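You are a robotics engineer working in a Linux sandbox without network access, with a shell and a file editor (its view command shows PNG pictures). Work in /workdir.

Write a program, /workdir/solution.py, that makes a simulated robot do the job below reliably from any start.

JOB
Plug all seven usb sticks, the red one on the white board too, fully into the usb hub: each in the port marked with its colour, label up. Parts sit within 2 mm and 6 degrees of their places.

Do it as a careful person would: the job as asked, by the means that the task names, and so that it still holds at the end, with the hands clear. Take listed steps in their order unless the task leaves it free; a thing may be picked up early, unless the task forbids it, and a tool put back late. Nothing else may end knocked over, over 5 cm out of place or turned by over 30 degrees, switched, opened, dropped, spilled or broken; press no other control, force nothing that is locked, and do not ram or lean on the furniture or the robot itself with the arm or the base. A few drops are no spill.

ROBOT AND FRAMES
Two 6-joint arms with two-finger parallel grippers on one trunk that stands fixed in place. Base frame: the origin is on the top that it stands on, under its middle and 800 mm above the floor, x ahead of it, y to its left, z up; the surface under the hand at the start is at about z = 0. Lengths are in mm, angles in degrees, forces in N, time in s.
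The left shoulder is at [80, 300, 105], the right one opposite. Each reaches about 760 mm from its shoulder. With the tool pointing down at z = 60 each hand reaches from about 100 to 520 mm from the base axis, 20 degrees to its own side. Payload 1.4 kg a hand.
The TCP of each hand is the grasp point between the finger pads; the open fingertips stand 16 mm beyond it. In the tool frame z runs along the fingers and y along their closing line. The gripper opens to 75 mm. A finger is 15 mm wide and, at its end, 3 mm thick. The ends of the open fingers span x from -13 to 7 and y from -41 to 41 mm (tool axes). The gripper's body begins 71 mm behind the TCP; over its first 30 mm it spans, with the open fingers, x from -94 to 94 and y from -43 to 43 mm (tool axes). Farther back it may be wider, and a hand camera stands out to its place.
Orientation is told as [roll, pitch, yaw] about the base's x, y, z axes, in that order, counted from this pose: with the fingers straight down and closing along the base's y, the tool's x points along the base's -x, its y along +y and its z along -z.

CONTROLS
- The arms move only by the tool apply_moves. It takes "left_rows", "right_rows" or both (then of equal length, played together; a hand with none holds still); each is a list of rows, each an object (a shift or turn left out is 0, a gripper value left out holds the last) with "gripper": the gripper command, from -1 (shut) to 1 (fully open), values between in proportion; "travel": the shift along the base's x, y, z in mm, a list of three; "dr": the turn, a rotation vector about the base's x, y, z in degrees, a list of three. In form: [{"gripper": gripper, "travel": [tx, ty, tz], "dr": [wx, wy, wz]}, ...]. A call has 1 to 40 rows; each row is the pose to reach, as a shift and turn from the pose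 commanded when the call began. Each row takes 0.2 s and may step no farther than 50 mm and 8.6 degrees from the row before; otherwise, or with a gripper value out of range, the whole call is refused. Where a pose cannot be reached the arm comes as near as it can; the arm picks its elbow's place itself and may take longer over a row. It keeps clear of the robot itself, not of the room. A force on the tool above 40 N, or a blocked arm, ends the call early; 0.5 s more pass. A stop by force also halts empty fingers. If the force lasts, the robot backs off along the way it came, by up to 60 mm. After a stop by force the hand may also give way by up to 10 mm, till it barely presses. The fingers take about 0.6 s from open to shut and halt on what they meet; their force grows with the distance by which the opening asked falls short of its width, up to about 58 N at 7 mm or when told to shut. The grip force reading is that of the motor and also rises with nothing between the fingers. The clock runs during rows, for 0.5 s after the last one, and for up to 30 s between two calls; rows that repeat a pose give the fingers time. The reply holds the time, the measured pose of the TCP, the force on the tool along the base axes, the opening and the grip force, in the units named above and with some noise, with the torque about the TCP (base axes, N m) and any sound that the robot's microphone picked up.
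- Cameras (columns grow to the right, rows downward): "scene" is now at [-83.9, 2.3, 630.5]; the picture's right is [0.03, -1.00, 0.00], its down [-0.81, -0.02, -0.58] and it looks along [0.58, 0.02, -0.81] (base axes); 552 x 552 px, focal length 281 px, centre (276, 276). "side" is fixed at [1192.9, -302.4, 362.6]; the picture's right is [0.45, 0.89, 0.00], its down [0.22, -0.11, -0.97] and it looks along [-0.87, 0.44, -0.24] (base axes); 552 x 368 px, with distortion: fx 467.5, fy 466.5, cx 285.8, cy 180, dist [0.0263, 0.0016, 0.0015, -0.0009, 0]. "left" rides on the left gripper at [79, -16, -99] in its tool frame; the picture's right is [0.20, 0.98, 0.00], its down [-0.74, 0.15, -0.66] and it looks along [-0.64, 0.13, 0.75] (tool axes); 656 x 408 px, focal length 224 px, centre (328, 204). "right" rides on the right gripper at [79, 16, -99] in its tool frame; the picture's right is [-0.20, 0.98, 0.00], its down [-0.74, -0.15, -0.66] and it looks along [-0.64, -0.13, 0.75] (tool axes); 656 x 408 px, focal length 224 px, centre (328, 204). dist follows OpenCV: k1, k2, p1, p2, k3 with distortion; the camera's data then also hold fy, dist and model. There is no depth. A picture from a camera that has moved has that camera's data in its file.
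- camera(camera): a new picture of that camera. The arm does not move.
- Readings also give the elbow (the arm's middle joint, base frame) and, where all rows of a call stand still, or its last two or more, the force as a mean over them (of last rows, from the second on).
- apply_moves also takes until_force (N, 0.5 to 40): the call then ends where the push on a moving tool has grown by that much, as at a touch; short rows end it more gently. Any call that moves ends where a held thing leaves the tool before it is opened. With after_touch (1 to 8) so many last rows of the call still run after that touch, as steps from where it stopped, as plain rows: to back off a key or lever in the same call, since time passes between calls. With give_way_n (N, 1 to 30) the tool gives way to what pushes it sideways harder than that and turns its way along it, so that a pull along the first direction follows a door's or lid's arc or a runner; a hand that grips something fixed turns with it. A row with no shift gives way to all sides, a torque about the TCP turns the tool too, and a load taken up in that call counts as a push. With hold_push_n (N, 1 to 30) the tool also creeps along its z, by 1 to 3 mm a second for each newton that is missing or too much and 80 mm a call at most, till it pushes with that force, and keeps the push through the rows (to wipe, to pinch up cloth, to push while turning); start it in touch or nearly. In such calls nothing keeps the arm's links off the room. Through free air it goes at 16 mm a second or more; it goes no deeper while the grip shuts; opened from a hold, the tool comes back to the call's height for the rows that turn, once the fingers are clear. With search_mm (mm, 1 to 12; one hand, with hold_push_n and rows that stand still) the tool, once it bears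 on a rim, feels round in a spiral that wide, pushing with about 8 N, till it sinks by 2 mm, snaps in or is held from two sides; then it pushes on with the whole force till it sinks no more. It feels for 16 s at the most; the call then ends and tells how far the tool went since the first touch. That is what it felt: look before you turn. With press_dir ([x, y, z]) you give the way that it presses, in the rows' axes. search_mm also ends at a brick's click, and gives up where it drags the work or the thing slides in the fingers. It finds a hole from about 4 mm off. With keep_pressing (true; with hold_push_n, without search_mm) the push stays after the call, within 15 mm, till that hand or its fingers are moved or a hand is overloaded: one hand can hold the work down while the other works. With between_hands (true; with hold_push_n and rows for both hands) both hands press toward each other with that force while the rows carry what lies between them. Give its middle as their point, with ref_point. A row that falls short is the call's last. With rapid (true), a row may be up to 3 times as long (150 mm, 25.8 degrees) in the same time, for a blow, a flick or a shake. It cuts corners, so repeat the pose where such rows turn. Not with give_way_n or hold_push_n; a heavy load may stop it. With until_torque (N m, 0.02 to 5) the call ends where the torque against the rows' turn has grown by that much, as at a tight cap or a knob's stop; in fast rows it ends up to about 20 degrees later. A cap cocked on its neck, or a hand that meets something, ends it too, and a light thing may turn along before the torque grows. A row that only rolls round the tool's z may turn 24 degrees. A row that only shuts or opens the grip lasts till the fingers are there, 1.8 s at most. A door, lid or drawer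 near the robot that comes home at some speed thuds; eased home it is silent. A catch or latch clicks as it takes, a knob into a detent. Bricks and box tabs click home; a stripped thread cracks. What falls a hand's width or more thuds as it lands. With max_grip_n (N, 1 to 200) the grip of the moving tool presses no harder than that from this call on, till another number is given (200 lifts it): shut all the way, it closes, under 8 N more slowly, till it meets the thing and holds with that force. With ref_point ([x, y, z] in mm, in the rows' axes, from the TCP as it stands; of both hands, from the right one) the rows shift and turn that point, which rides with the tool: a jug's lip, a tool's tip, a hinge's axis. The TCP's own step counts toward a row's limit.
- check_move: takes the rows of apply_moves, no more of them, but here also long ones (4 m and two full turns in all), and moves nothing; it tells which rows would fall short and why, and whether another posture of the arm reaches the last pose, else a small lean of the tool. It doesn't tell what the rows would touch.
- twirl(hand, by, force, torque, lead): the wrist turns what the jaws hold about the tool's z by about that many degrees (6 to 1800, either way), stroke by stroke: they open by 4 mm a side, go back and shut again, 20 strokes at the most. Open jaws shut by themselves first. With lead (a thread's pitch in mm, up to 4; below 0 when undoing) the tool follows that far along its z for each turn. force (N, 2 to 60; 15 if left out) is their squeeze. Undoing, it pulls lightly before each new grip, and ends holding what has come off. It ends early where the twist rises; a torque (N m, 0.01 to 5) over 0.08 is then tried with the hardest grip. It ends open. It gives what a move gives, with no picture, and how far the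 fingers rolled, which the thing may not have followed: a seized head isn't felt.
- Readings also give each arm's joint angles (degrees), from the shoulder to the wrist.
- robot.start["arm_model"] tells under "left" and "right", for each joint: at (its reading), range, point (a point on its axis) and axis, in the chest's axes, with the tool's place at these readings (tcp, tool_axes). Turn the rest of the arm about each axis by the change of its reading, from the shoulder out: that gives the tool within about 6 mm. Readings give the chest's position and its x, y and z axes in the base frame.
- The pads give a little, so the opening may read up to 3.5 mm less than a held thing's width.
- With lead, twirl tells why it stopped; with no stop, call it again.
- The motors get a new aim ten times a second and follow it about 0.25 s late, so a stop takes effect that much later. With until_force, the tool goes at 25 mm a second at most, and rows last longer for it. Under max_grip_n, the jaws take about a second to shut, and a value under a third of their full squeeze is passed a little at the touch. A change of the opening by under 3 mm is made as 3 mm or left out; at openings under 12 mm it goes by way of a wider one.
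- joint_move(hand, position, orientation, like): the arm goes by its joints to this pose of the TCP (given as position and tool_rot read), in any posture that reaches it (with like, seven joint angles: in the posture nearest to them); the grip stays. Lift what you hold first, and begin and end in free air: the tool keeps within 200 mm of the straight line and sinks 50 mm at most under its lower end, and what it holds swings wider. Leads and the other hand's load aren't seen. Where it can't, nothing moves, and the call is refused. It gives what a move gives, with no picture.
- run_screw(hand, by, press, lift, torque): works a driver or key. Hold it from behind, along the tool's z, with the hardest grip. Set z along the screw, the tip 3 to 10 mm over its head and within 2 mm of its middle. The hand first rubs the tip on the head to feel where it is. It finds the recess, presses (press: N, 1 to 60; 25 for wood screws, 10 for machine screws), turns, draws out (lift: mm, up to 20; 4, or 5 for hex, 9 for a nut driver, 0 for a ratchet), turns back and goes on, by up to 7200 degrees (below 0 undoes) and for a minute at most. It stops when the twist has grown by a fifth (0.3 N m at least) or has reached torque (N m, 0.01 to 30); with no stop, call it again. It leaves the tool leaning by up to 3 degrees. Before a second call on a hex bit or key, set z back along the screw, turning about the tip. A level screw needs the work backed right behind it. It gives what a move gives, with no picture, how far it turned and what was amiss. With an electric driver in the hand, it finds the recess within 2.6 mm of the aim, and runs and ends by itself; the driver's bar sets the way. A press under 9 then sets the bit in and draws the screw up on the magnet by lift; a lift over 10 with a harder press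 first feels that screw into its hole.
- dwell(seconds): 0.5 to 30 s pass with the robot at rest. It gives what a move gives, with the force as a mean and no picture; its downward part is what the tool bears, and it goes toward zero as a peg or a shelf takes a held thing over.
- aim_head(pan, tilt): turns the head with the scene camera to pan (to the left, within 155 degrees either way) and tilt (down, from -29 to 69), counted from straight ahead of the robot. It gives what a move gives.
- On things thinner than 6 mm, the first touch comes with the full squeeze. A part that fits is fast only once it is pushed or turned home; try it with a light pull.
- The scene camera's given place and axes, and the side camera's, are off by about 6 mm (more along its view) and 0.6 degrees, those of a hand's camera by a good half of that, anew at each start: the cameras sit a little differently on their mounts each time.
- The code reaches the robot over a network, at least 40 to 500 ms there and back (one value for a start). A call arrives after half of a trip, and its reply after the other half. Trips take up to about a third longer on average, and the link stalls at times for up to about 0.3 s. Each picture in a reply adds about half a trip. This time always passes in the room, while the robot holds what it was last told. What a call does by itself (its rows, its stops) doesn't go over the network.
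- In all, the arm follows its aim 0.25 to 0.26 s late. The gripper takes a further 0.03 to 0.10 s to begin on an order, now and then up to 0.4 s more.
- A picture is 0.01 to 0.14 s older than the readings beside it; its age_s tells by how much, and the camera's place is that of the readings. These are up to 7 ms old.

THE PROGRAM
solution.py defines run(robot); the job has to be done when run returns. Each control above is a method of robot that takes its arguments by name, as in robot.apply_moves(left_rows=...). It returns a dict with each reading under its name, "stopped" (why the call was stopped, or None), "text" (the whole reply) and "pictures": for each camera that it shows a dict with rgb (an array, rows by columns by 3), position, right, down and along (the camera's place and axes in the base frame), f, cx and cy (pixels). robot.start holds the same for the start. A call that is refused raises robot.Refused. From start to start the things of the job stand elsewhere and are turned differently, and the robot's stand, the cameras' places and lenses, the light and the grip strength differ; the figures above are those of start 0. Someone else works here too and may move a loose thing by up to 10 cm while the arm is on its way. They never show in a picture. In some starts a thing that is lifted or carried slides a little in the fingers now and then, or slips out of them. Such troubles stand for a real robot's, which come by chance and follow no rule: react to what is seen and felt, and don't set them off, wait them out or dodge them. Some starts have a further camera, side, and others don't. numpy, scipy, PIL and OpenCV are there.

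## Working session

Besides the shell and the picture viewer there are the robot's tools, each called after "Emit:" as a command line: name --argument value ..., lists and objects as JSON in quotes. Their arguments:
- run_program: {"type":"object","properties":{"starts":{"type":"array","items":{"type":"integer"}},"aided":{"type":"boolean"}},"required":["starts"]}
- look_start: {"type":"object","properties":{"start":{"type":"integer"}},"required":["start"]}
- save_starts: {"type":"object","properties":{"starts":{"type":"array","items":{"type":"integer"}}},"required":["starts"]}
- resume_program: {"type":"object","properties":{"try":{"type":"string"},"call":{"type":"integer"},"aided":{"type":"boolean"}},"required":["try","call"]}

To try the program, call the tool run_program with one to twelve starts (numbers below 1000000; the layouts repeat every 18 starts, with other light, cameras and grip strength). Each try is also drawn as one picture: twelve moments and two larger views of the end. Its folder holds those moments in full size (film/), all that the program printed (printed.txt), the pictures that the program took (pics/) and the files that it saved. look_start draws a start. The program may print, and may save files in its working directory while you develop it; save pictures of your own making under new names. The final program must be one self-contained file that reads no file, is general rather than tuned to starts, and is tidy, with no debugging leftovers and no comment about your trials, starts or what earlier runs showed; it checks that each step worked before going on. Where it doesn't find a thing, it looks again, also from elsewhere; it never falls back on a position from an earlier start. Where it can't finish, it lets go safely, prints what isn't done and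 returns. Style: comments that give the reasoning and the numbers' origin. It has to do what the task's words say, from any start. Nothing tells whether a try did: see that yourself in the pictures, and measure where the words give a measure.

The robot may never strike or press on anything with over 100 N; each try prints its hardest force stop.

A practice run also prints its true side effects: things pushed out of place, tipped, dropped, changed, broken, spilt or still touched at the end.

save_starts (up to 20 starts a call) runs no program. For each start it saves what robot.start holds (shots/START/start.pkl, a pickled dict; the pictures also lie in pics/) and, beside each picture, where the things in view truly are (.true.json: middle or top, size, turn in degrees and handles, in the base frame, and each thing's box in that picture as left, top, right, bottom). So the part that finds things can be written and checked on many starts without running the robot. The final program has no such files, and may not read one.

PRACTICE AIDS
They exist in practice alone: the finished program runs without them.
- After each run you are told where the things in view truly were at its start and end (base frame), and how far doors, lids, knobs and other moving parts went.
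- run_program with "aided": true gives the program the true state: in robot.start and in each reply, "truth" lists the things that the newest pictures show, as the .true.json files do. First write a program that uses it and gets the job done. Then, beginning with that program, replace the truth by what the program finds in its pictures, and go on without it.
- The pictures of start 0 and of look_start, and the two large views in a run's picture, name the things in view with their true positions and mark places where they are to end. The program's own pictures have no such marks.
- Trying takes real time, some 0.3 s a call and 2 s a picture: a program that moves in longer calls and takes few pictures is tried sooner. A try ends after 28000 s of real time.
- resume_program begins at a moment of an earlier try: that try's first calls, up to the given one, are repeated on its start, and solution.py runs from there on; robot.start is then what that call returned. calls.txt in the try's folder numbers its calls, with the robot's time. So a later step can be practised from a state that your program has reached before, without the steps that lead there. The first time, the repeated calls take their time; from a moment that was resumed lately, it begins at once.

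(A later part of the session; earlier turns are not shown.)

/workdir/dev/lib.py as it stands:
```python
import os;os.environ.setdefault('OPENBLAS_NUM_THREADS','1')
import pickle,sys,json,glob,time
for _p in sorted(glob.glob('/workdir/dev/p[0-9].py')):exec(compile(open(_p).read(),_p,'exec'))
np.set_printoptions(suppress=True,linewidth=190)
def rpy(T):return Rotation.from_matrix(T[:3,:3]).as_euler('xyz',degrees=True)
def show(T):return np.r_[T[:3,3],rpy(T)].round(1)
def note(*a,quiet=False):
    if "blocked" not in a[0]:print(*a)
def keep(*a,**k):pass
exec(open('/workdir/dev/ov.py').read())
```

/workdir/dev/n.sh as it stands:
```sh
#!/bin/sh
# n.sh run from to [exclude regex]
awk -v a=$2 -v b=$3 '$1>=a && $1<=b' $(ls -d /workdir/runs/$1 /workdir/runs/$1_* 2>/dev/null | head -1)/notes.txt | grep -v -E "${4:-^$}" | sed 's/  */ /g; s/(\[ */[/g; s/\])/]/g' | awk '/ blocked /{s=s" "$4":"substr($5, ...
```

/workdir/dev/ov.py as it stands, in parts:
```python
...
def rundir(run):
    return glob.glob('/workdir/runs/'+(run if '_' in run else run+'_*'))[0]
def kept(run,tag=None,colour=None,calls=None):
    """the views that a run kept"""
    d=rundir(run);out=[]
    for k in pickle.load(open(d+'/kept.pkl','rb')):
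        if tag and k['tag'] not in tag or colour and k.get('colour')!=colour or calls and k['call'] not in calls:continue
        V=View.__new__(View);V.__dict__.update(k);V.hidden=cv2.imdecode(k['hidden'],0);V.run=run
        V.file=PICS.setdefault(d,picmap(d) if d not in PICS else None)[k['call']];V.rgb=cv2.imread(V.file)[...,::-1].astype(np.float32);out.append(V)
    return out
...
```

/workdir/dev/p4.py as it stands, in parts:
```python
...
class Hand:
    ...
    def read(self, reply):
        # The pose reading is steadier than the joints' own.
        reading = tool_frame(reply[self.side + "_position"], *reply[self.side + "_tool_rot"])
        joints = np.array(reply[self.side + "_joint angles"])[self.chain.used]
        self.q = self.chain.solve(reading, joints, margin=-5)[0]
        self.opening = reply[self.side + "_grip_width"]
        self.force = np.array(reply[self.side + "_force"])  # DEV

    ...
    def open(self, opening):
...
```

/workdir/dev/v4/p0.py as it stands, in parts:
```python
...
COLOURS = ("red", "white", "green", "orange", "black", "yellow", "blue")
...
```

Emit:
run_program --starts '[146,147,148,149,151,153]' --aided true

```text
start 146: the program ran to its end; ended at 2721 s after 1690 calls; force stops 0; side effects: none; picture: runs/028_start146/film.png
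truly, at the start (base frame, mm): usb stick middle [621.0, 393.0, 17.0], turned -89.0 degrees; usb stick middle [317.0, 23.0, 4.0], turned -10.0 degrees; usb stick middle [81.0, -123.0, 4.0], turned 73.0 degrees; usb stick middle [159.0, -11.0, 4.0], turned 115.0 degrees; usb stick middle [137.0, -240.0, 4.0], turned 170.0 degrees; usb stick middle [420.0, -91.0, 4.0], turned 120.0 degrees; usb stick middle [424.0, 24.0, 4.0], turned -175.0 degrees; bench scale middle [375.0, -350.0, 9.0], turned -90.0 degrees; camera target plate middle [474.0, 314.0, 14.0], turned -91.0 degrees; crimp pin middle [354.0, 344.0, 3.0], turned -59.0 degrees; copier power key middle [540.0, -316.0, 46.0], slid to -0.0 (shut 0.0, open 2.0); copier copy key middle [540.0, -360.0, 46.0], slid to -0.0 (shut 0.0, open 2.0); dowel pin middle [366.0, 141.0, 29.0], turned -90.0 degrees; bench scale tare button middle [289.0, -405.0, 19.0], slid to -0.0 (shut 0.0, open 2.0); copier check key middle [540.0, -400.0, 46.0], slid to -0.0 (shut 0.0, open 2.0); dowel pin middle [314.0, 141.0, 29.0], turned -90.0 degrees
truly, at the end (base frame, mm): usb stick middle [253.0, 54.0, 56.0], turned -124.0 degrees; usb stick middle [156.0, 346.0, 4.0], turned -178.0 degrees; usb stick middle [193.0, 226.0, 23.0], turned -180.0 degrees; usb stick middle [291.0, 48.0, 4.0], turned -159.0 degrees; usb stick middle [228.0, 39.0, 56.0], turned 74.0 degrees; usb stick middle [193.0, 88.0, 23.0], turned -180.0 degrees; usb stick middle [193.0, 42.0, 23.0], turned -180.0 degrees; bench scale middle [375.0, -350.0, 9.0], turned -90.0 degrees; bench scale tare button middle [289.0, -405.0, 19.0], slid to -0.0 (shut 0.0, open 2.0); crimp pin middle [354.0, 344.0, 3.0], turned -59.0 degrees; copier check key middle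 [540.0, -400.0, 46.0], slid to -0.0 (shut 0.0, open 2.0); red test lead middle [345.0, 544.0, 3.0]; copier copy key middle [540.0, -360.0, 46.0], slid to -0.0 (shut 0.0, open 2.0); copier erase key middle [540.0, -440.0, 46.0], slid to -0.0 (shut 0.0, open 2.0); steel parts dish middle [340.0, -540.0, 21.0], turned -90.0 degrees; camera target plate middle [474.0, 314.0, 14.0], turned -91.0 degrees
truly, parts that move: copier power key slides from 0 (shut) to 2 (open) mm: -0 at the start, -0 to -0 on the way, -0 at the end; copier copy key slides from 0 (shut) to 2 (open) mm: -0 at the start, -0 to -0 on the way, -0 at the end; bench scale tare button slides from 0 (shut) to 2 (open) mm: -0 at the start, -0 to -0 on the way, -0 at the end; copier check key slides from 0 (shut) to 2 (open) mm: -0 at the start, -0 to -0 on the way, -0 at the end; copier erase key slides from 0 (shut) to 2 (open) mm: -0 at the start, -0 to -0 on the way, -0 at the end; pendant reverse key slides from 0 (shut) to 2 (open) mm: -0 at the start, -0 to -0 on the way, -0 at the end; pendant minus key slides from 0 (shut) to 2 (open) mm: -0 at the start, -0 to -0 on the way, -0 at the end; pendant power key slides from 0 (shut) to 2 (open) mm: -0 at the start, -0 to -0 on the way, -0 at the end
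74 !! orange left (0, -8, 0) orange DROP
76 !! lost orange there is no way to take it to its port
107 !! lost orange it is not where it seemed to be
Not plugged in: red, white, orange, black
{'gr': 12.6, 'ye': 12.3, 'bl': 12.4}
real 4186 cpu 683 sim 2721 loud 97

start 147: the program ran to its end; ended at 1660 s after 1055 calls; force stops 0; side effects: none; picture: runs/028_start147/film.png
truly, at the start (base frame, mm): usb stick middle [668.0, 342.0, 17.0], turned -96.0 degrees; usb stick middle [316.0, -120.0, 4.0], turned -136.0 degrees; usb stick middle [455.0, -117.0, 4.0], turned -48.0 degrees; usb stick middle [386.0, -219.0, 4.0], turned 21.0 degrees; usb stick middle [461.0, -26.0, 4.0], turned -71.0 degrees; usb stick middle [176.0, -145.0, 4.0], turned -39.0 degrees; usb stick middle [449.0, -251.0, 4.0], turned 74.0 degrees; crimp pin middle [404.0, 294.0, 3.0], turned -59.0 degrees; bench scale middle [425.0, -400.0, 9.0], turned -90.0 degrees; camera target plate middle [514.0, 281.0, 14.0], turned -98.0 degrees; bench scale tare button middle [339.0, -455.0, 19.0], slid to -0.0 (shut 0.0, open 2.0); copier power key middle [590.0, -366.0, 46.0], slid to -0.0 (shut 0.0, open 2.0); dowel pin middle [416.0, 91.0, 29.0], turned -90.0 degrees; dowel pin middle [364.0, 91.0, 29.0], turned -90.0 degrees; red test lead middle [395.0, 494.0, 3.0]; copier copy key middle [590.0, -410.0, 46.0], slid to -0.0 (shut 0.0, open 2.0)
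truly, at the end (base frame, mm): usb stick middle [339.0, 155.0, 4.0], turned -144.0 degrees; usb stick middle [243.0, 222.0, 23.0], turned 180.0 degrees; usb stick middle [243.0, 176.0, 23.0], turned 180.0 degrees; usb stick middle [348.0, -107.0, 10.0], turned 31.0 degrees; usb stick middle [243.0, 84.0, 23.0], turned -180.0 degrees; usb stick middle [243.0, 38.0, 23.0], turned -180.0 degrees; usb stick middle [243.0, -8.0, 23.0], turned 180.0 degrees; bench scale tare button middle [339.0, -455.0, 19.0], slid to -0.0 (shut 0.0, open 2.0); bench scale middle [425.0, -400.0, 9.0], turned -90.0 degrees; red test lead middle [395.0, 494.0, 3.0]; crimp pin middle [404.0, 294.0, 3.0], turned -59.0 degrees; steel parts dish middle [390.0, -590.0, 21.0], turned -90.0 degrees; copier copy key middle [590.0, -410.0, 46.0], slid to -0.0 (shut 0.0, open 2.0); copier power key middle [590.0, -366.0, 46.0], slid to -0.0 (shut 0.0, open 2.0); copier check key middle [590.0, -450.0, 46.0], slid to -0.0 (shut 0.0, open 2.0); camera target plate middle [514.0, 281.0, 14.0], turned -98.0 degrees
truly, parts that move: bench scale tare button slides from 0 (shut) to 2 (open) mm: -0 at the start, -0 to -0 on the way, -0 at the end; copier power key slides from 0 (shut) to 2 (open) mm: -0 at the start, -0 to -0 on the way, -0 at the end; copier copy key slides from 0 (shut) to 2 (open) mm: -0 at the start, -0 to -0 on the way, -0 at the end; copier check key slides from 0 (shut) to 2 (open) mm: -0 at the start, -0 to -0 on the way, -0 at the end; copier erase key slides from 0 (shut) to 2 (open) mm: -0 at the start, -0 to -0 on the way, -0 at the end; pendant reverse key slides from 0 (shut) to 2 (open) mm: -0 at the start, -0 to -0 on the way, -0 at the end; pendant stop key slides from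 0 (shut) to 2 (open) mm: -0 at the start, -0 to -0 on the way, -0 at the end; pendant minus key slides from 0 (shut) to 2 (open) mm: -0 at the start, -0 to -0 on the way, -0 at the end
72 !! red left (-90, -36, 0) 13 stopped in row 3 (left hand): the held thing left the tool; the command
105 !! red left (0, 6, 0) red DROP
112 !! lost red it is not where it seemed to be
Not plugged in: red, orange
{'wh': 11.8, 'gr': 12.6, 'bl': 12.7, 'ye': 12.3}
real 2661 cpu 340 sim 1660 loud 51

start 148: the program ran to its end; ended at 1584 s after 930 calls; force stops 0; side effects: none; picture: runs/028_start148/film.png
truly, at the start (base frame, mm): usb stick middle [635.0, 259.0, 17.0], turned -85.0 degrees; usb stick middle [436.0, -41.0, 4.0], turned -140.0 degrees; usb stick middle [356.0, -204.0, 4.0], turned -158.0 degrees; usb stick middle [318.0, -125.0, 4.0], turned -158.0 degrees; usb stick middle [291.0, -269.0, 4.0], turned 178.0 degrees; usb stick middle [206.0, -278.0, 4.0], turned -165.0 degrees; usb stick middle [432.0, -312.0, 4.0], turned -100.0 degrees; crimp pin middle [354.0, 194.0, 3.0], turned -59.0 degrees; red test lead middle [345.0, 394.0, 3.0]; camera target plate middle [495.0, 169.0, 14.0], turned -87.0 degrees; bench scale middle [375.0, -500.0, 9.0], turned -90.0 degrees; copier power key middle [540.0, -466.0, 46.0], slid to -0.0 (shut 0.0, open 2.0); white plastic board middle [622.0, 314.0, 6.0], turned -86.0 degrees; dowel pin middle [366.0, -61.0, 29.0], turned -90.0 degrees; dowel pin middle [314.0, -61.0, 29.0], turned -90.0 degrees; copier copy key middle [540.0, -510.0, 46.0], slid to -0.0 (shut 0.0, open 2.0)
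truly, at the end (base frame, mm): usb stick middle [193.0, 168.0, 23.0], turned -179.0 degrees; usb stick middle [283.0, -27.0, 16.0], turned 124.0 degrees; usb stick middle [193.0, 76.0, 23.0], turned -180.0 degrees; usb stick middle [193.0, 30.0, 23.0], turned -180.0 degrees; usb stick middle [193.0, -16.0, 23.0], turned -180.0 degrees; usb stick middle [193.0, -62.0, 23.0], turned -180.0 degrees; usb stick middle [328.0, -77.0, 22.0], turned -174.0 degrees; red test lead middle [345.0, 394.0, 3.0]; bench scale middle [375.0, -500.0, 9.0], turned -90.0 degrees; copier power key middle [540.0, -466.0, 46.0], slid to -0.0 (shut 0.0, open 2.0); bench scale tare button middle [289.0, -555.0, 19.0], slid to -0.0 (shut 0.0, open 2.0); copier copy key middle [540.0, -510.0, 46.0], slid to -0.0 (shut 0.0, open 2.0); copier check key middle [540.0, -550.0, 46.0], slid to -0.0 (shut 0.0, open 2.0); crimp pin middle [354.0, 194.0, 3.0], turned -59.0 degrees; stick copier middle [580.0, -530.0, 23.0], turned -90.0 degrees; camera target plate middle [495.0, 169.0, 14.0], turned -87.0 degrees
truly, parts that move: copier power key slides from 0 (shut) to 2 (open) mm: -0 at the start, -0 to -0 on the way, -0 at the end; copier copy key slides from 0 (shut) to 2 (open) mm: -0 at the start, -0 to -0 on the way, -0 at the end; copier check key slides from 0 (shut) to 2 (open) mm: -0 at the start, -0 to -0 on the way, -0 at the end; copier erase key slides from 0 (shut) to 2 (open) mm: -0 at the start, -0 to -0 on the way, -0 at the end; bench scale tare button slides from 0 (shut) to 2 (open) mm: -0 at the start, -0 to -0 on the way, -0 at the end; pendant power key slides from 0 (shut) to 2 (open) mm: -0 at the start, -0 to -0 on the way, -0 at the end; pendant reverse key slides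 from 0 (shut) to 2 (open) mm: -0 at the start, -0 to -0 on the way, -0 at the end; pendant minus key slides from 0 (shut) to 2 (open) mm: -0 at the start, -0 to -0 on the way, -0 at the end
74 !! red left (-90, -28, 0) 48 DROP
120 !! white right (0, -8, 0) white DROP
122 !! lost white there is no way to take it to its port
Not plugged in: white, blue
{'re': 11.9, 'gr': 12.9, 'or': 12.6, 'bl': 12.1, 'ye': 12.3}
real 2633 cpu 474 sim 1584 loud 51

start 149: the program ran to its end; ended at 2741 s after 1533 calls; force stops 0; side effects: usb stick black is still touched; picture: runs/028_start149/film.png
truly, at the start (base frame, mm): usb stick middle [605.0, 336.0, 17.0], turned -93.0 degrees; usb stick middle [329.0, 208.0, 4.0], turned -76.0 degrees; usb stick middle [84.0, -63.0, 4.0], turned 130.0 degrees; usb stick middle [406.0, -80.0, 4.0], turned -85.0 degrees; usb stick middle [435.0, 145.0, 4.0], turned 175.0 degrees; usb stick middle [119.0, -163.0, 4.0], turned -54.0 degrees; usb stick middle [336.0, -198.0, 4.0], turned 142.0 degrees; camera target plate middle [453.0, 268.0, 14.0], turned -95.0 degrees; crimp pin middle [354.0, 294.0, 3.0], turned -59.0 degrees; bench scale middle [375.0, -400.0, 9.0], turned -90.0 degrees; copier power key middle [540.0, -366.0, 46.0], slid to -0.0 (shut 0.0, open 2.0); bench scale tare button middle [289.0, -455.0, 19.0], slid to -0.0 (shut 0.0, open 2.0); dowel pin middle [366.0, 91.0, 29.0], turned -90.0 degrees; red test lead middle [345.0, 494.0, 3.0]; dowel pin middle [314.0, 91.0, 29.0], turned -90.0 degrees; stick copier middle [580.0, -430.0, 23.0], turned -90.0 degrees
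truly, at the end (base frame, mm): usb stick middle [193.0, 267.0, 23.0], turned -179.0 degrees; usb stick middle [193.0, 222.0, 23.0], turned 180.0 degrees; usb stick middle [193.0, 176.0, 23.0], turned 179.0 degrees; usb stick middle [193.0, 130.0, 23.0], turned -180.0 degrees; usb stick middle [46.0, 50.0, 26.0], turned 34.0 degrees; usb stick middle [60.0, 19.0, 4.0], turned 75.0 degrees; usb stick middle [193.0, -8.0, 23.0], turned -180.0 degrees; bench scale tare button middle [289.0, -455.0, 19.0], slid to -0.0 (shut 0.0, open 2.0); bench scale middle [375.0, -400.0, 9.0], turned -90.0 degrees; crimp pin middle [354.0, 294.0, 3.0], turned -59.0 degrees; red test lead middle [345.0, 494.0, 3.0]; camera target plate middle [453.0, 268.0, 14.0], turned -95.0 degrees; steel parts dish middle [340.0, -590.0, 21.0], turned -90.0 degrees; copier check key middle [540.0, -450.0, 46.0], slid to -0.0 (shut 0.0, open 2.0); copier erase key middle [540.0, -490.0, 46.0], slid to -0.0 (shut 0.0, open 2.0); white plastic board middle [600.0, 393.0, 6.0], turned -94.0 degrees
truly, parts that move: copier power key slides from 0 (shut) to 2 (open) mm: -0 at the start, -0 to -0 on the way, -0 at the end; bench scale tare button slides from 0 (shut) to 2 (open) mm: -0 at the start, -0 to -0 on the way, -0 at the end; copier copy key slides from 0 (shut) to 2 (open) mm: -0 at the start, -0 to -0 on the way, -0 at the end; copier erase key slides from 0 (shut) to 2 (open) mm: -0 at the start, -0 to -0 on the way, -0 at the end; copier check key slides from 0 (shut) to 2 (open) mm: -0 at the start, -0 to -0 on the way, -0 at the end; pendant reverse key slides from 0 (shut) to 2 (open) mm: -0 at the start, -0 to -0 on the way, -0 at the end; pendant power key slides from 0 (shut) to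 2 (open) mm: -0 at the start, -0 to -0 on the way, -0 at the end; pendant minus key slides from 0 (shut) to 2 (open) mm: -0 at the start, -0 to -0 on the way, -0 at the end
64    ?? off left [-17.9   2.6  -1.1   0.7   4.9  -0.2]
78    ?? off left [17.9 -2.8  1.7 -5.2 -0.4  0.1]
98 !! red left (0, 6, 0) red DROP
Not plugged in: black, yellow
{'re': 11.9, 'wh': 11.9, 'gr': 12.5, 'or': 12.8, 'bl': 12.5}
real 4226 cpu 433 sim 2741 loud 62

start 151: the program ran to its end; ended at 1222 s after 864 calls; force stops 0; side effects: none; picture: runs/028_start151/film.png
truly, at the start (base frame, mm): usb stick middle [657.0, 352.0, 17.0], turned -88.0 degrees; usb stick middle [429.0, -154.0, 4.0], turned 151.0 degrees; usb stick middle [436.0, -249.0, 4.0], turned -97.0 degrees; usb stick middle [140.0, -51.0, 4.0], turned 167.0 degrees; usb stick middle [282.0, -271.0, 4.0], turned -78.0 degrees; usb stick middle [404.0, -35.0, 4.0], turned -20.0 degrees; usb stick middle [378.0, 167.0, 4.0], turned -105.0 degrees; crimp pin middle [404.0, 294.0, 3.0], turned -59.0 degrees; bench scale middle [425.0, -400.0, 9.0], turned -90.0 degrees; camera target plate middle [512.0, 271.0, 14.0], turned -90.0 degrees; bench scale tare button middle [339.0, -455.0, 19.0], slid to -0.0 (shut 0.0, open 2.0); copier power key middle [590.0, -366.0, 46.0], slid to -0.0 (shut 0.0, open 2.0); dowel pin middle [416.0, 91.0, 29.0], turned -90.0 degrees; dowel pin middle [364.0, 91.0, 29.0], turned -90.0 degrees; red test lead middle [395.0, 494.0, 3.0]; copier copy key middle [590.0, -410.0, 46.0], slid to -0.0 (shut 0.0, open 2.0)
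truly, at the end (base frame, mm): usb stick middle [243.0, 268.0, 23.0], turned -180.0 degrees; usb stick middle [243.0, 222.0, 23.0], turned 180.0 degrees; usb stick middle [243.0, 176.0, 23.0], turned -180.0 degrees; usb stick middle [243.0, 130.0, 23.0], turned -180.0 degrees; usb stick middle [243.0, 84.0, 23.0], turned 180.0 degrees; usb stick middle [243.0, 38.0, 23.0], turned 180.0 degrees; usb stick middle [243.0, -8.0, 23.0], turned -180.0 degrees; bench scale tare button middle [339.0, -455.0, 19.0], slid to -0.0 (shut 0.0, open 2.0); bench scale middle [425.0, -400.0, 9.0], turned -90.0 degrees; red test lead middle [395.0, 494.0, 3.0]; crimp pin middle [404.0, 294.0, 3.0], turned -59.0 degrees; steel parts dish middle [390.0, -590.0, 21.0], turned -90.0 degrees; camera target plate middle [512.0, 271.0, 14.0], turned -90.0 degrees; copier copy key middle [590.0, -410.0, 46.0], slid to -0.0 (shut 0.0, open 2.0); copier check key middle [590.0, -450.0, 46.0], slid to -0.0 (shut 0.0, open 2.0); copier power key middle [590.0, -366.0, 46.0], slid to -0.0 (shut 0.0, open 2.0)
truly, parts that move: bench scale tare button slides from 0 (shut) to 2 (open) mm: -0 at the start, -0 to -0 on the way, -0 at the end; copier power key slides from 0 (shut) to 2 (open) mm: -0 at the start, -0 to -0 on the way, -0 at the end; copier copy key slides from 0 (shut) to 2 (open) mm: -0 at the start, -0 to -0 on the way, -0 at the end; copier check key slides from 0 (shut) to 2 (open) mm: -0 at the start, -0 to -0 on the way, -0 at the end; copier erase key slides from 0 (shut) to 2 (open) mm: -0 at the start, -0 to -0 on the way, -0 at the end; pendant reverse key slides from 0 (shut) to 2 (open) mm: -0 at the start, -0 to -0 on the way, -0 at the end; pendant stop key slides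 from 0 (shut) to 2 (open) mm: -0 at the start, -0 to -0 on the way, -0 at the end; pendant minus key slides from 0 (shut) to 2 (open) mm: -0 at the start, -0 to -0 on the way, -0 at the end
92 !! red left (0, -8, 0) red DROP
139 !! white right (0, -8, 0) 0 DROP
144 !! lost white it is not where it seemed to be
All seven sticks are plugged in.
{'re': 11.9, 'wh': 11.8, 'gr': 12.7, 'or': 12.4, 'bl': 12.2, 'ye': 12.1}
real 2060 cpu 246 sim 1222 loud 7

start 153: the program ran to its end; ended at 1877 s after 1225 calls; force stops 0; side effects: none; picture: runs/028_start153/film.png
truly, at the start (base frame, mm): usb stick middle [671.0, 261.0, 17.0], turned -92.0 degrees; usb stick middle [374.0, -325.0, 4.0], turned -139.0 degrees; usb stick middle [475.0, -131.0, 4.0], turned -93.0 degrees; usb stick middle [154.0, -137.0, 4.0], turned -42.0 degrees; usb stick middle [347.0, -150.0, 4.0], turned -113.0 degrees; usb stick middle [405.0, -203.0, 4.0], turned 105.0 degrees; usb stick middle [166.0, -224.0, 4.0], turned 47.0 degrees; crimp pin middle [404.0, 194.0, 3.0], turned -59.0 degrees; red test lead middle [395.0, 394.0, 3.0]; camera target plate middle [522.0, 190.0, 14.0], turned -94.0 degrees; bench scale middle [425.0, -500.0, 9.0], turned -90.0 degrees; dowel pin middle [416.0, -61.0, 29.0], turned -90.0 degrees; dowel pin middle [364.0, -61.0, 29.0], turned -90.0 degrees; copier power key middle [590.0, -466.0, 46.0], slid to -0.0 (shut 0.0, open 2.0); pin stand middle [390.0, -35.0, 9.0], turned -90.0 degrees; bench scale tare button middle [339.0, -555.0, 19.0], slid to -0.0 (shut 0.0, open 2.0)
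truly, at the end (base frame, mm): usb stick middle [243.0, 168.0, 23.0], turned -180.0 degrees; usb stick middle [243.0, 121.0, 23.0], turned -179.0 degrees; usb stick middle [243.0, 76.0, 23.0], turned -180.0 degrees; usb stick middle [243.0, 30.0, 23.0], turned -180.0 degrees; usb stick middle [303.0, -57.0, 56.0], turned -138.0 degrees; usb stick middle [243.0, -62.0, 23.0], turned 180.0 degrees; usb stick middle [243.0, -108.0, 23.0], turned 180.0 degrees; red test lead middle [395.0, 394.0, 3.0]; bench scale middle [425.0, -500.0, 9.0], turned -90.0 degrees; bench scale tare button middle [339.0, -555.0, 19.0], slid to -0.0 (shut 0.0, open 2.0); copier power key middle [590.0, -466.0, 46.0], slid to -0.0 (shut 0.0, open 2.0); crimp pin middle [404.0, 194.0, 3.0], turned -59.0 degrees; copier copy key middle [590.0, -510.0, 46.0], slid to -0.0 (shut 0.0, open 2.0); copier check key middle [590.0, -550.0, 46.0], slid to -0.0 (shut 0.0, open 2.0); camera target plate middle [522.0, 190.0, 14.0], turned -94.0 degrees; copier erase key middle [590.0, -590.0, 46.0], slid to -0.0 (shut 0.0, open 2.0)
truly, parts that move: copier power key slides from 0 (shut) to 2 (open) mm: -0 at the start, -0 to -0 on the way, -0 at the end; bench scale tare button slides from 0 (shut) to 2 (open) mm: -0 at the start, -0 to -0 on the way, -0 at the end; copier copy key slides from 0 (shut) to 2 (open) mm: -0 at the start, -0 to -0 on the way, -0 at the end; copier check key slides from 0 (shut) to 2 (open) mm: -0 at the start, -0 to -0 on the way, -0 at the end; copier erase key slides from 0 (shut) to 2 (open) mm: -0 at the start, -0 to -0 on the way, -0 at the end; pendant reverse key slides from 0 (shut) to 2 (open) mm: -0 at the start, -0 to -0 on the way, -0 at the end; pendant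 minus key slides from 0 (shut) to 2 (open) mm: -0 at the start, -0 to -0 on the way, -0 at the end; pendant stop key slides from 0 (shut) to 2 (open) mm: -0 at the start, -0 to -0 on the way, -0 at the end
103 !! red left (-90, -36, 0) 48 DROP
177 !! white right (0, -8, 0) white DROP
221 !! green right (0, -8, 0) green DROP
Not plugged in: black
{'or': 12.6, 're': 12.1, 'wh': 11.9, 'gr': 13.1, 'ye': 12.0, 'bl': 11.9}
real 2836 cpu 359 sim 1877 loud 32
```

```bash
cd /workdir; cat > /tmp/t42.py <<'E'
# per stick: where it truly lay after each trouble
exec(open('/workdir/dev/lib.py').read())
run=sys.argv[1];d=rundir(run)
K=[k for k in pickle.load(open(d+'/kept.pkl','rb')) if k['truth']]
N=open(d+'/notes.txt').read().split('\n')
out={}
for l in N:
    w=l.split()
    if not w:continue
    c=int(w[0])
    if w[2]=='!!' and w[3] in COLOURS:
        out.setdefault(w[3],[]).append(f"{c}:"+('DROP' if 'DROP' in l else ' '.join(w[8:])[:34]))
    elif w[2]=='!!' and w[3] in('lost','trouble','approach'):out.setdefault(w[4],[]).append(f"{c}:"+('noway' if 'no way to' in l else 'lost' if 'seemed' in l else 'none' if 'nowhere' in l else w[3]+' '+' '.join(w[5:])[:30]))
    elif w[2] in COLOURS and l.endswith('to over'):out.setdefault(w[2],[]).append(f"{c}:FLIP")
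    elif w[2] in COLOURS and w[3]=='in':out.setdefault(w[2],[]).append(f"{c}:in {w[4]}")
for c,v in out.items():
    s=[];
    for x in v:
        if s and s[-1][0].split(':')[1]==x.split(':')[1]:s[-1][1]+=1
        else:s.append([x,1])
    print(' ',c,' | '.join(a+(f' x{n}' if n>1 else '') for a,n in s)[:420])
E
for s in 146 147 148 149 151 153; do echo $s; python3 /tmp/t42.py 028_start$s; done
```

```text
146
  orange 74:DROP | 76:noway | 107:lost x3 | 141:noway x3 | 172:lost | 172:none x3 | 791:lost x2 | 793:none x10
  red 187:DROP | 189:noway | 219:lost x5 | 285:none x5 | 729:lost | 729:none x11
  white 302:DROP | 304:noway | 364:white stopped in row 24 (left hand | 367:noway x2 | 415:trouble it does not stay in one place | 421:lost x4 | 475:17 the fingers shut to 0.0 mm | 733:lost | 743:17 it is no longer under the hand x4 | 774:noway | 777:lost x2 | 787:none x4
  green 505:in 12.6
  black 520:DROP | 551:lost x6 | 655:none x16
  yellow 670:DROP | 700:in 12.3
  blue 725:in 12.4
147
  red 72:13 stopped in row 3 (left hand): t | 105:DROP | 112:lost x4 | 204:none x5 | 566:lost | 566:none x11
  white 218:DROP | 220:noway | 274:in 11.8
  green 288:DROP | 338:in 12.6
  orange 354:DROP | 364:lost x6 | 461:none x17
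  black 491:in 12.6
  yellow 506:DROP | 538:in 12.3
  blue 563:in 12.7
148
  red 74:DROP | 103:in 11.9
  white 120:DROP | 122:noway | 152:lost x2 | 156:noway | 186:lost x6 | 228:none | 490:lost x3 | 498:none x9
  green 242:DROP | 274:in 12.9
  orange 299:in 12.6
  black 323:in 12.1
  yellow 337:DROP | 367:in 12.3
  blue 382:DROP | 386:lost x2 | 417:noway | 420:lost x2 | 451:noway | 482:lost | 482:noway | 486:lost | 486:none x14
149
  red 98:DROP | 103:lost | 156:in 11.9
  white 170:DROP | 218:in 11.9
  green 264:in 12.5
  orange 280:DROP | 314:in 12.8
  black 328:DROP | 351:black the hand does not get to its x3 | 408:noway | 440:lost | 451:35 the fingers find no ground | 457:lost x3 | 494:approach left (0, -28, 0) the arm was h | 496:approach left (180, 18, 0) the arm was  | 503:47 the hand does not get to its pl | 511:lost x5 | 763:35 the fingers find no ground | 767:lost x2 | 770:none x5
  yellow 548:DROP | 553:noway x4 | 635:none x6 | 770:noway | 770:none x11
  blue 649:DROP | 651:noway | 704:in 12.5
151
  red 92:DROP | 121:in 11.9
  white 139:DROP | 144:lost | 218:in 11.8
  green 234:DROP | 289:in 12.7
  orange 305:DROP | 340:in 12.4
  black 357:DROP | 389:in 12.6
  yellow 406:DROP | 457:in 12.1
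  blue 485:in 12.2
153
  orange 88:in 12.6
  red 103:DROP | 160:in 12.1
  white 177:DROP | 207:in 11.9
  green 221:DROP | 223:noway | 254:lost | 303:FLIP | 310:over the fingers shut to 62.0 mm | 314:FLIP | 322:over the fingers shut to 60.1 mm | 342:FLIP | 395:in 13.1
  black 409:DROP | 414:lost x3 | 467:77 the fingers shut to 0.0 mm | 473:noway | 510:lost x2 | 527:19 the fingers find no ground x2 | 543:lost x4 | 662:none x10
  yellow 587:DROP | 617:in 12.0
  blue 647:in 11.9
```

```bash
cd /workdir; cat > /tmp/t43.py <<'E'
exec(open('/workdir/dev/lib.py').read())
import glob
for d in sorted(glob.glob('runs/%s_*'%sys.argv[1])):
    L=pickle.load(open(d+'/log.pkl','rb'));N=open(d+'/notes.txt').read().split('\n')
    drops=[(int(l.split()[0]),l.split()[3]) for l in N if ('DROP' in l or 'left the tool' in l) and '!!' in l]
    seen=[]
    T=[(o['call'],[t for t in o['truth'] if t['name']=='usb stick']) for n,k,o in L[1:] if n=='camera' and o.get('truth')]
    pos={o['call']:o for n,k,o in L[1:] if n=='apply_moves'}
    s=''
    for c,col in drops:
        old=[t['centre'] for cc,ts in T if cc<c for t in ts]
        new=[t for cc,ts in T if cc>c for t in ts if min(np.linalg.norm(np.array(t['centre'])-p) for p in old)>3][:1]
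        s+=f" {col[:3]}@{c} "+' '.join(f"{np.int_(t['centre']).tolist()} y{t['yaw']:.0f} t{t.get('tilt',0)};" for t in new)
    print(d[-3:],s)
E
python3 /tmp/t43.py 028; dev/n.sh 028_start153 296 372 "hub|BLOCK|leads" | cut -c1-150
```

```text
146  ora@74 [294, 42, 8] y-158 t24; red@187 [253, 53, 56] y-123 t90; whi@302 [306, 5, 4] y3 t0; whi@364 [156, 346, 4] y-178 t0; bla@520 [369, -149, 4] y25 t0; yel@670 [387, -64, 4] y147 t0;
147  red@72 [291, 25, 69] y-120 t0; red@105 [339, 155, 4] y-144 t180; whi@218 [331, -93, 4] y-149 t0; gre@288 [408, -102, 4] y-27 t0; ora@354 [348, -107, 10] y31 t90; yel@506 [343, -53, 4] y-175 t0;
148  red@74 [329, 160, 4] y-150 t0; whi@120 [283, -27, 16] y124 t32; gre@242 [172, 76, 64] y180 t0; yel@337 [287, -256, 4] y-150 t0; blu@382 [328, -77, 22] y-174 t0;
149  red@98 [390, 171, 4] y-161 t0; whi@170 [328, 201, 4] y-54 t0; ora@280 [378, -76, 4] y-103 t0; bla@328 [57, 53, 4] y35 t0; yel@548 [60, 19, 4] y75 t0; blu@649 [316, -89, 4] y170 t0;
151  red@92 [295, 37, 50] y151 t0; whi@139 [286, -8, 64] y151 t0; gre@234 [350, -122, 4] y-67 t0; ora@305 [341, -81, 4] y85 t0; bla@357 [284, -252, 4] y-91 t0; yel@406 [379, -48, 4] y-4 t0;
153  red@103 [649, 263, 17] y-95 t0; whi@177 [221, 119, 62] y-180 t1; gre@221 [355, -112, 4] y-165 t180; bla@409 [303, -57, 56] y-138 t90; yel@587 [398, -186, 4] y111 t0;
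 298 864 load green 0.63 None ((0.65), [0.2, 0.1, -0.4, -0. , 2.1, -1. ])
 299 867 set [ 0.8 1.2 -0.5 -0.1 0. 0. ] [-2.7 -1.3 -0.3]
 301 870 plan [('right', (90, 28, 0), 'over')]
 303 876 inspect green underside 0.71 ((0.67), [1.9, -1.5, 0.2, 0.7, -0.3, -0.7])
 303 876 green right (90, 28, 0) to over
 306 881 inspect green underside 0.66 ((0.74), [-0.3, 0.7, 0.2, 0.1, -0.3, -0.3])
 310 888 grasp [-0.4 0.5 1.3 -0.1 0.1 -0.1] 62.0 [1.6 1.7 1.1]
 310 888 !! green right (90, 28, 0) over the fingers shut to 62.0 mm
 312 891 plan [('right', (90, 28, 0), 'over')]
 314 898 inspect green underside 0.7 ((0.68), [0.3, -0.4, 0. , 0.8, -0. , 0.3])
 314 898 green right (90, 28, 0) to over
 318 904 inspect green underside 0.66 ((0.77), [0. , 0.2, 0.1, 0. , 0.1, -0.3])
 322 910 grasp [-0.2 -0.5 0.3 -0.1 -0.1 0.1] 60.1 [-0.1 1.5 2.9]
 322 910 !! green right (90, 28, 0) over the fingers shut to 60.1 mm
 324 913 plan [('right', (0, -8, 0), [-59.0, 60.0], ('right', (-90, 28, 0), 'over')]
 326 920 inspect green underside 0.64 ((0.62), [-2.2, -0.6, -2.8, 0. , 0.9, 0.8])
 326 920 green right (0, -8, 0) to 26
 328 923 inspect green underside 0.67 ((0.65), [0.1, 0. , -0.4, 0. , 1.6, -0.3])
 332 931 grasp [-0.9 -0.2 0.6 -0. -0.3 0.1] 18.3 [-0.4 -1.4 -1. ]
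 337 940 load green 0.32 None ((0.35), [-0.1, 0.1, -0.6, 0. , 2.2, 0.2])
 338 943 set [ 0.3 -0.2 -0.9 -0.1 0. -0.1] [ 0.5 -0.6 1.7]
 340 945 plan [('right', (-90, 28, 0), 'over')]
 342 953 inspect green underside 0.66 ((0.61), [0.6, 0.9, -0.2, -0.2, -0.2, 0.3])
 342 953 green right (-90, 28, 0) to over
 344 956 inspect green underside 0.66 ((0.65), [0.8, 0.2, 0. , -0.2, -0.7, -0.1])
 348 965 grasp [ 0.5 -1. 1.2 0.1 0.1 0. ] 55.8 [-0.5 0.5 -0.2]
 353 978 set [-0.4 -0.4 -3.2 0. 0.4 -0.3] [-0.7 0.7 1.9]
 363 996 grasp [-1.3 0. -0.2 0. -0. -0.1] 55.8 [-0.6 -0.5 0.3]
 367 1008 set [ 0.3 0.6 0.8 -0.2 0.3 -0.1] [-0.5 -0.6 0.1]
 370 1011 plan [('right', (0, -18, 0), 'green')]
```

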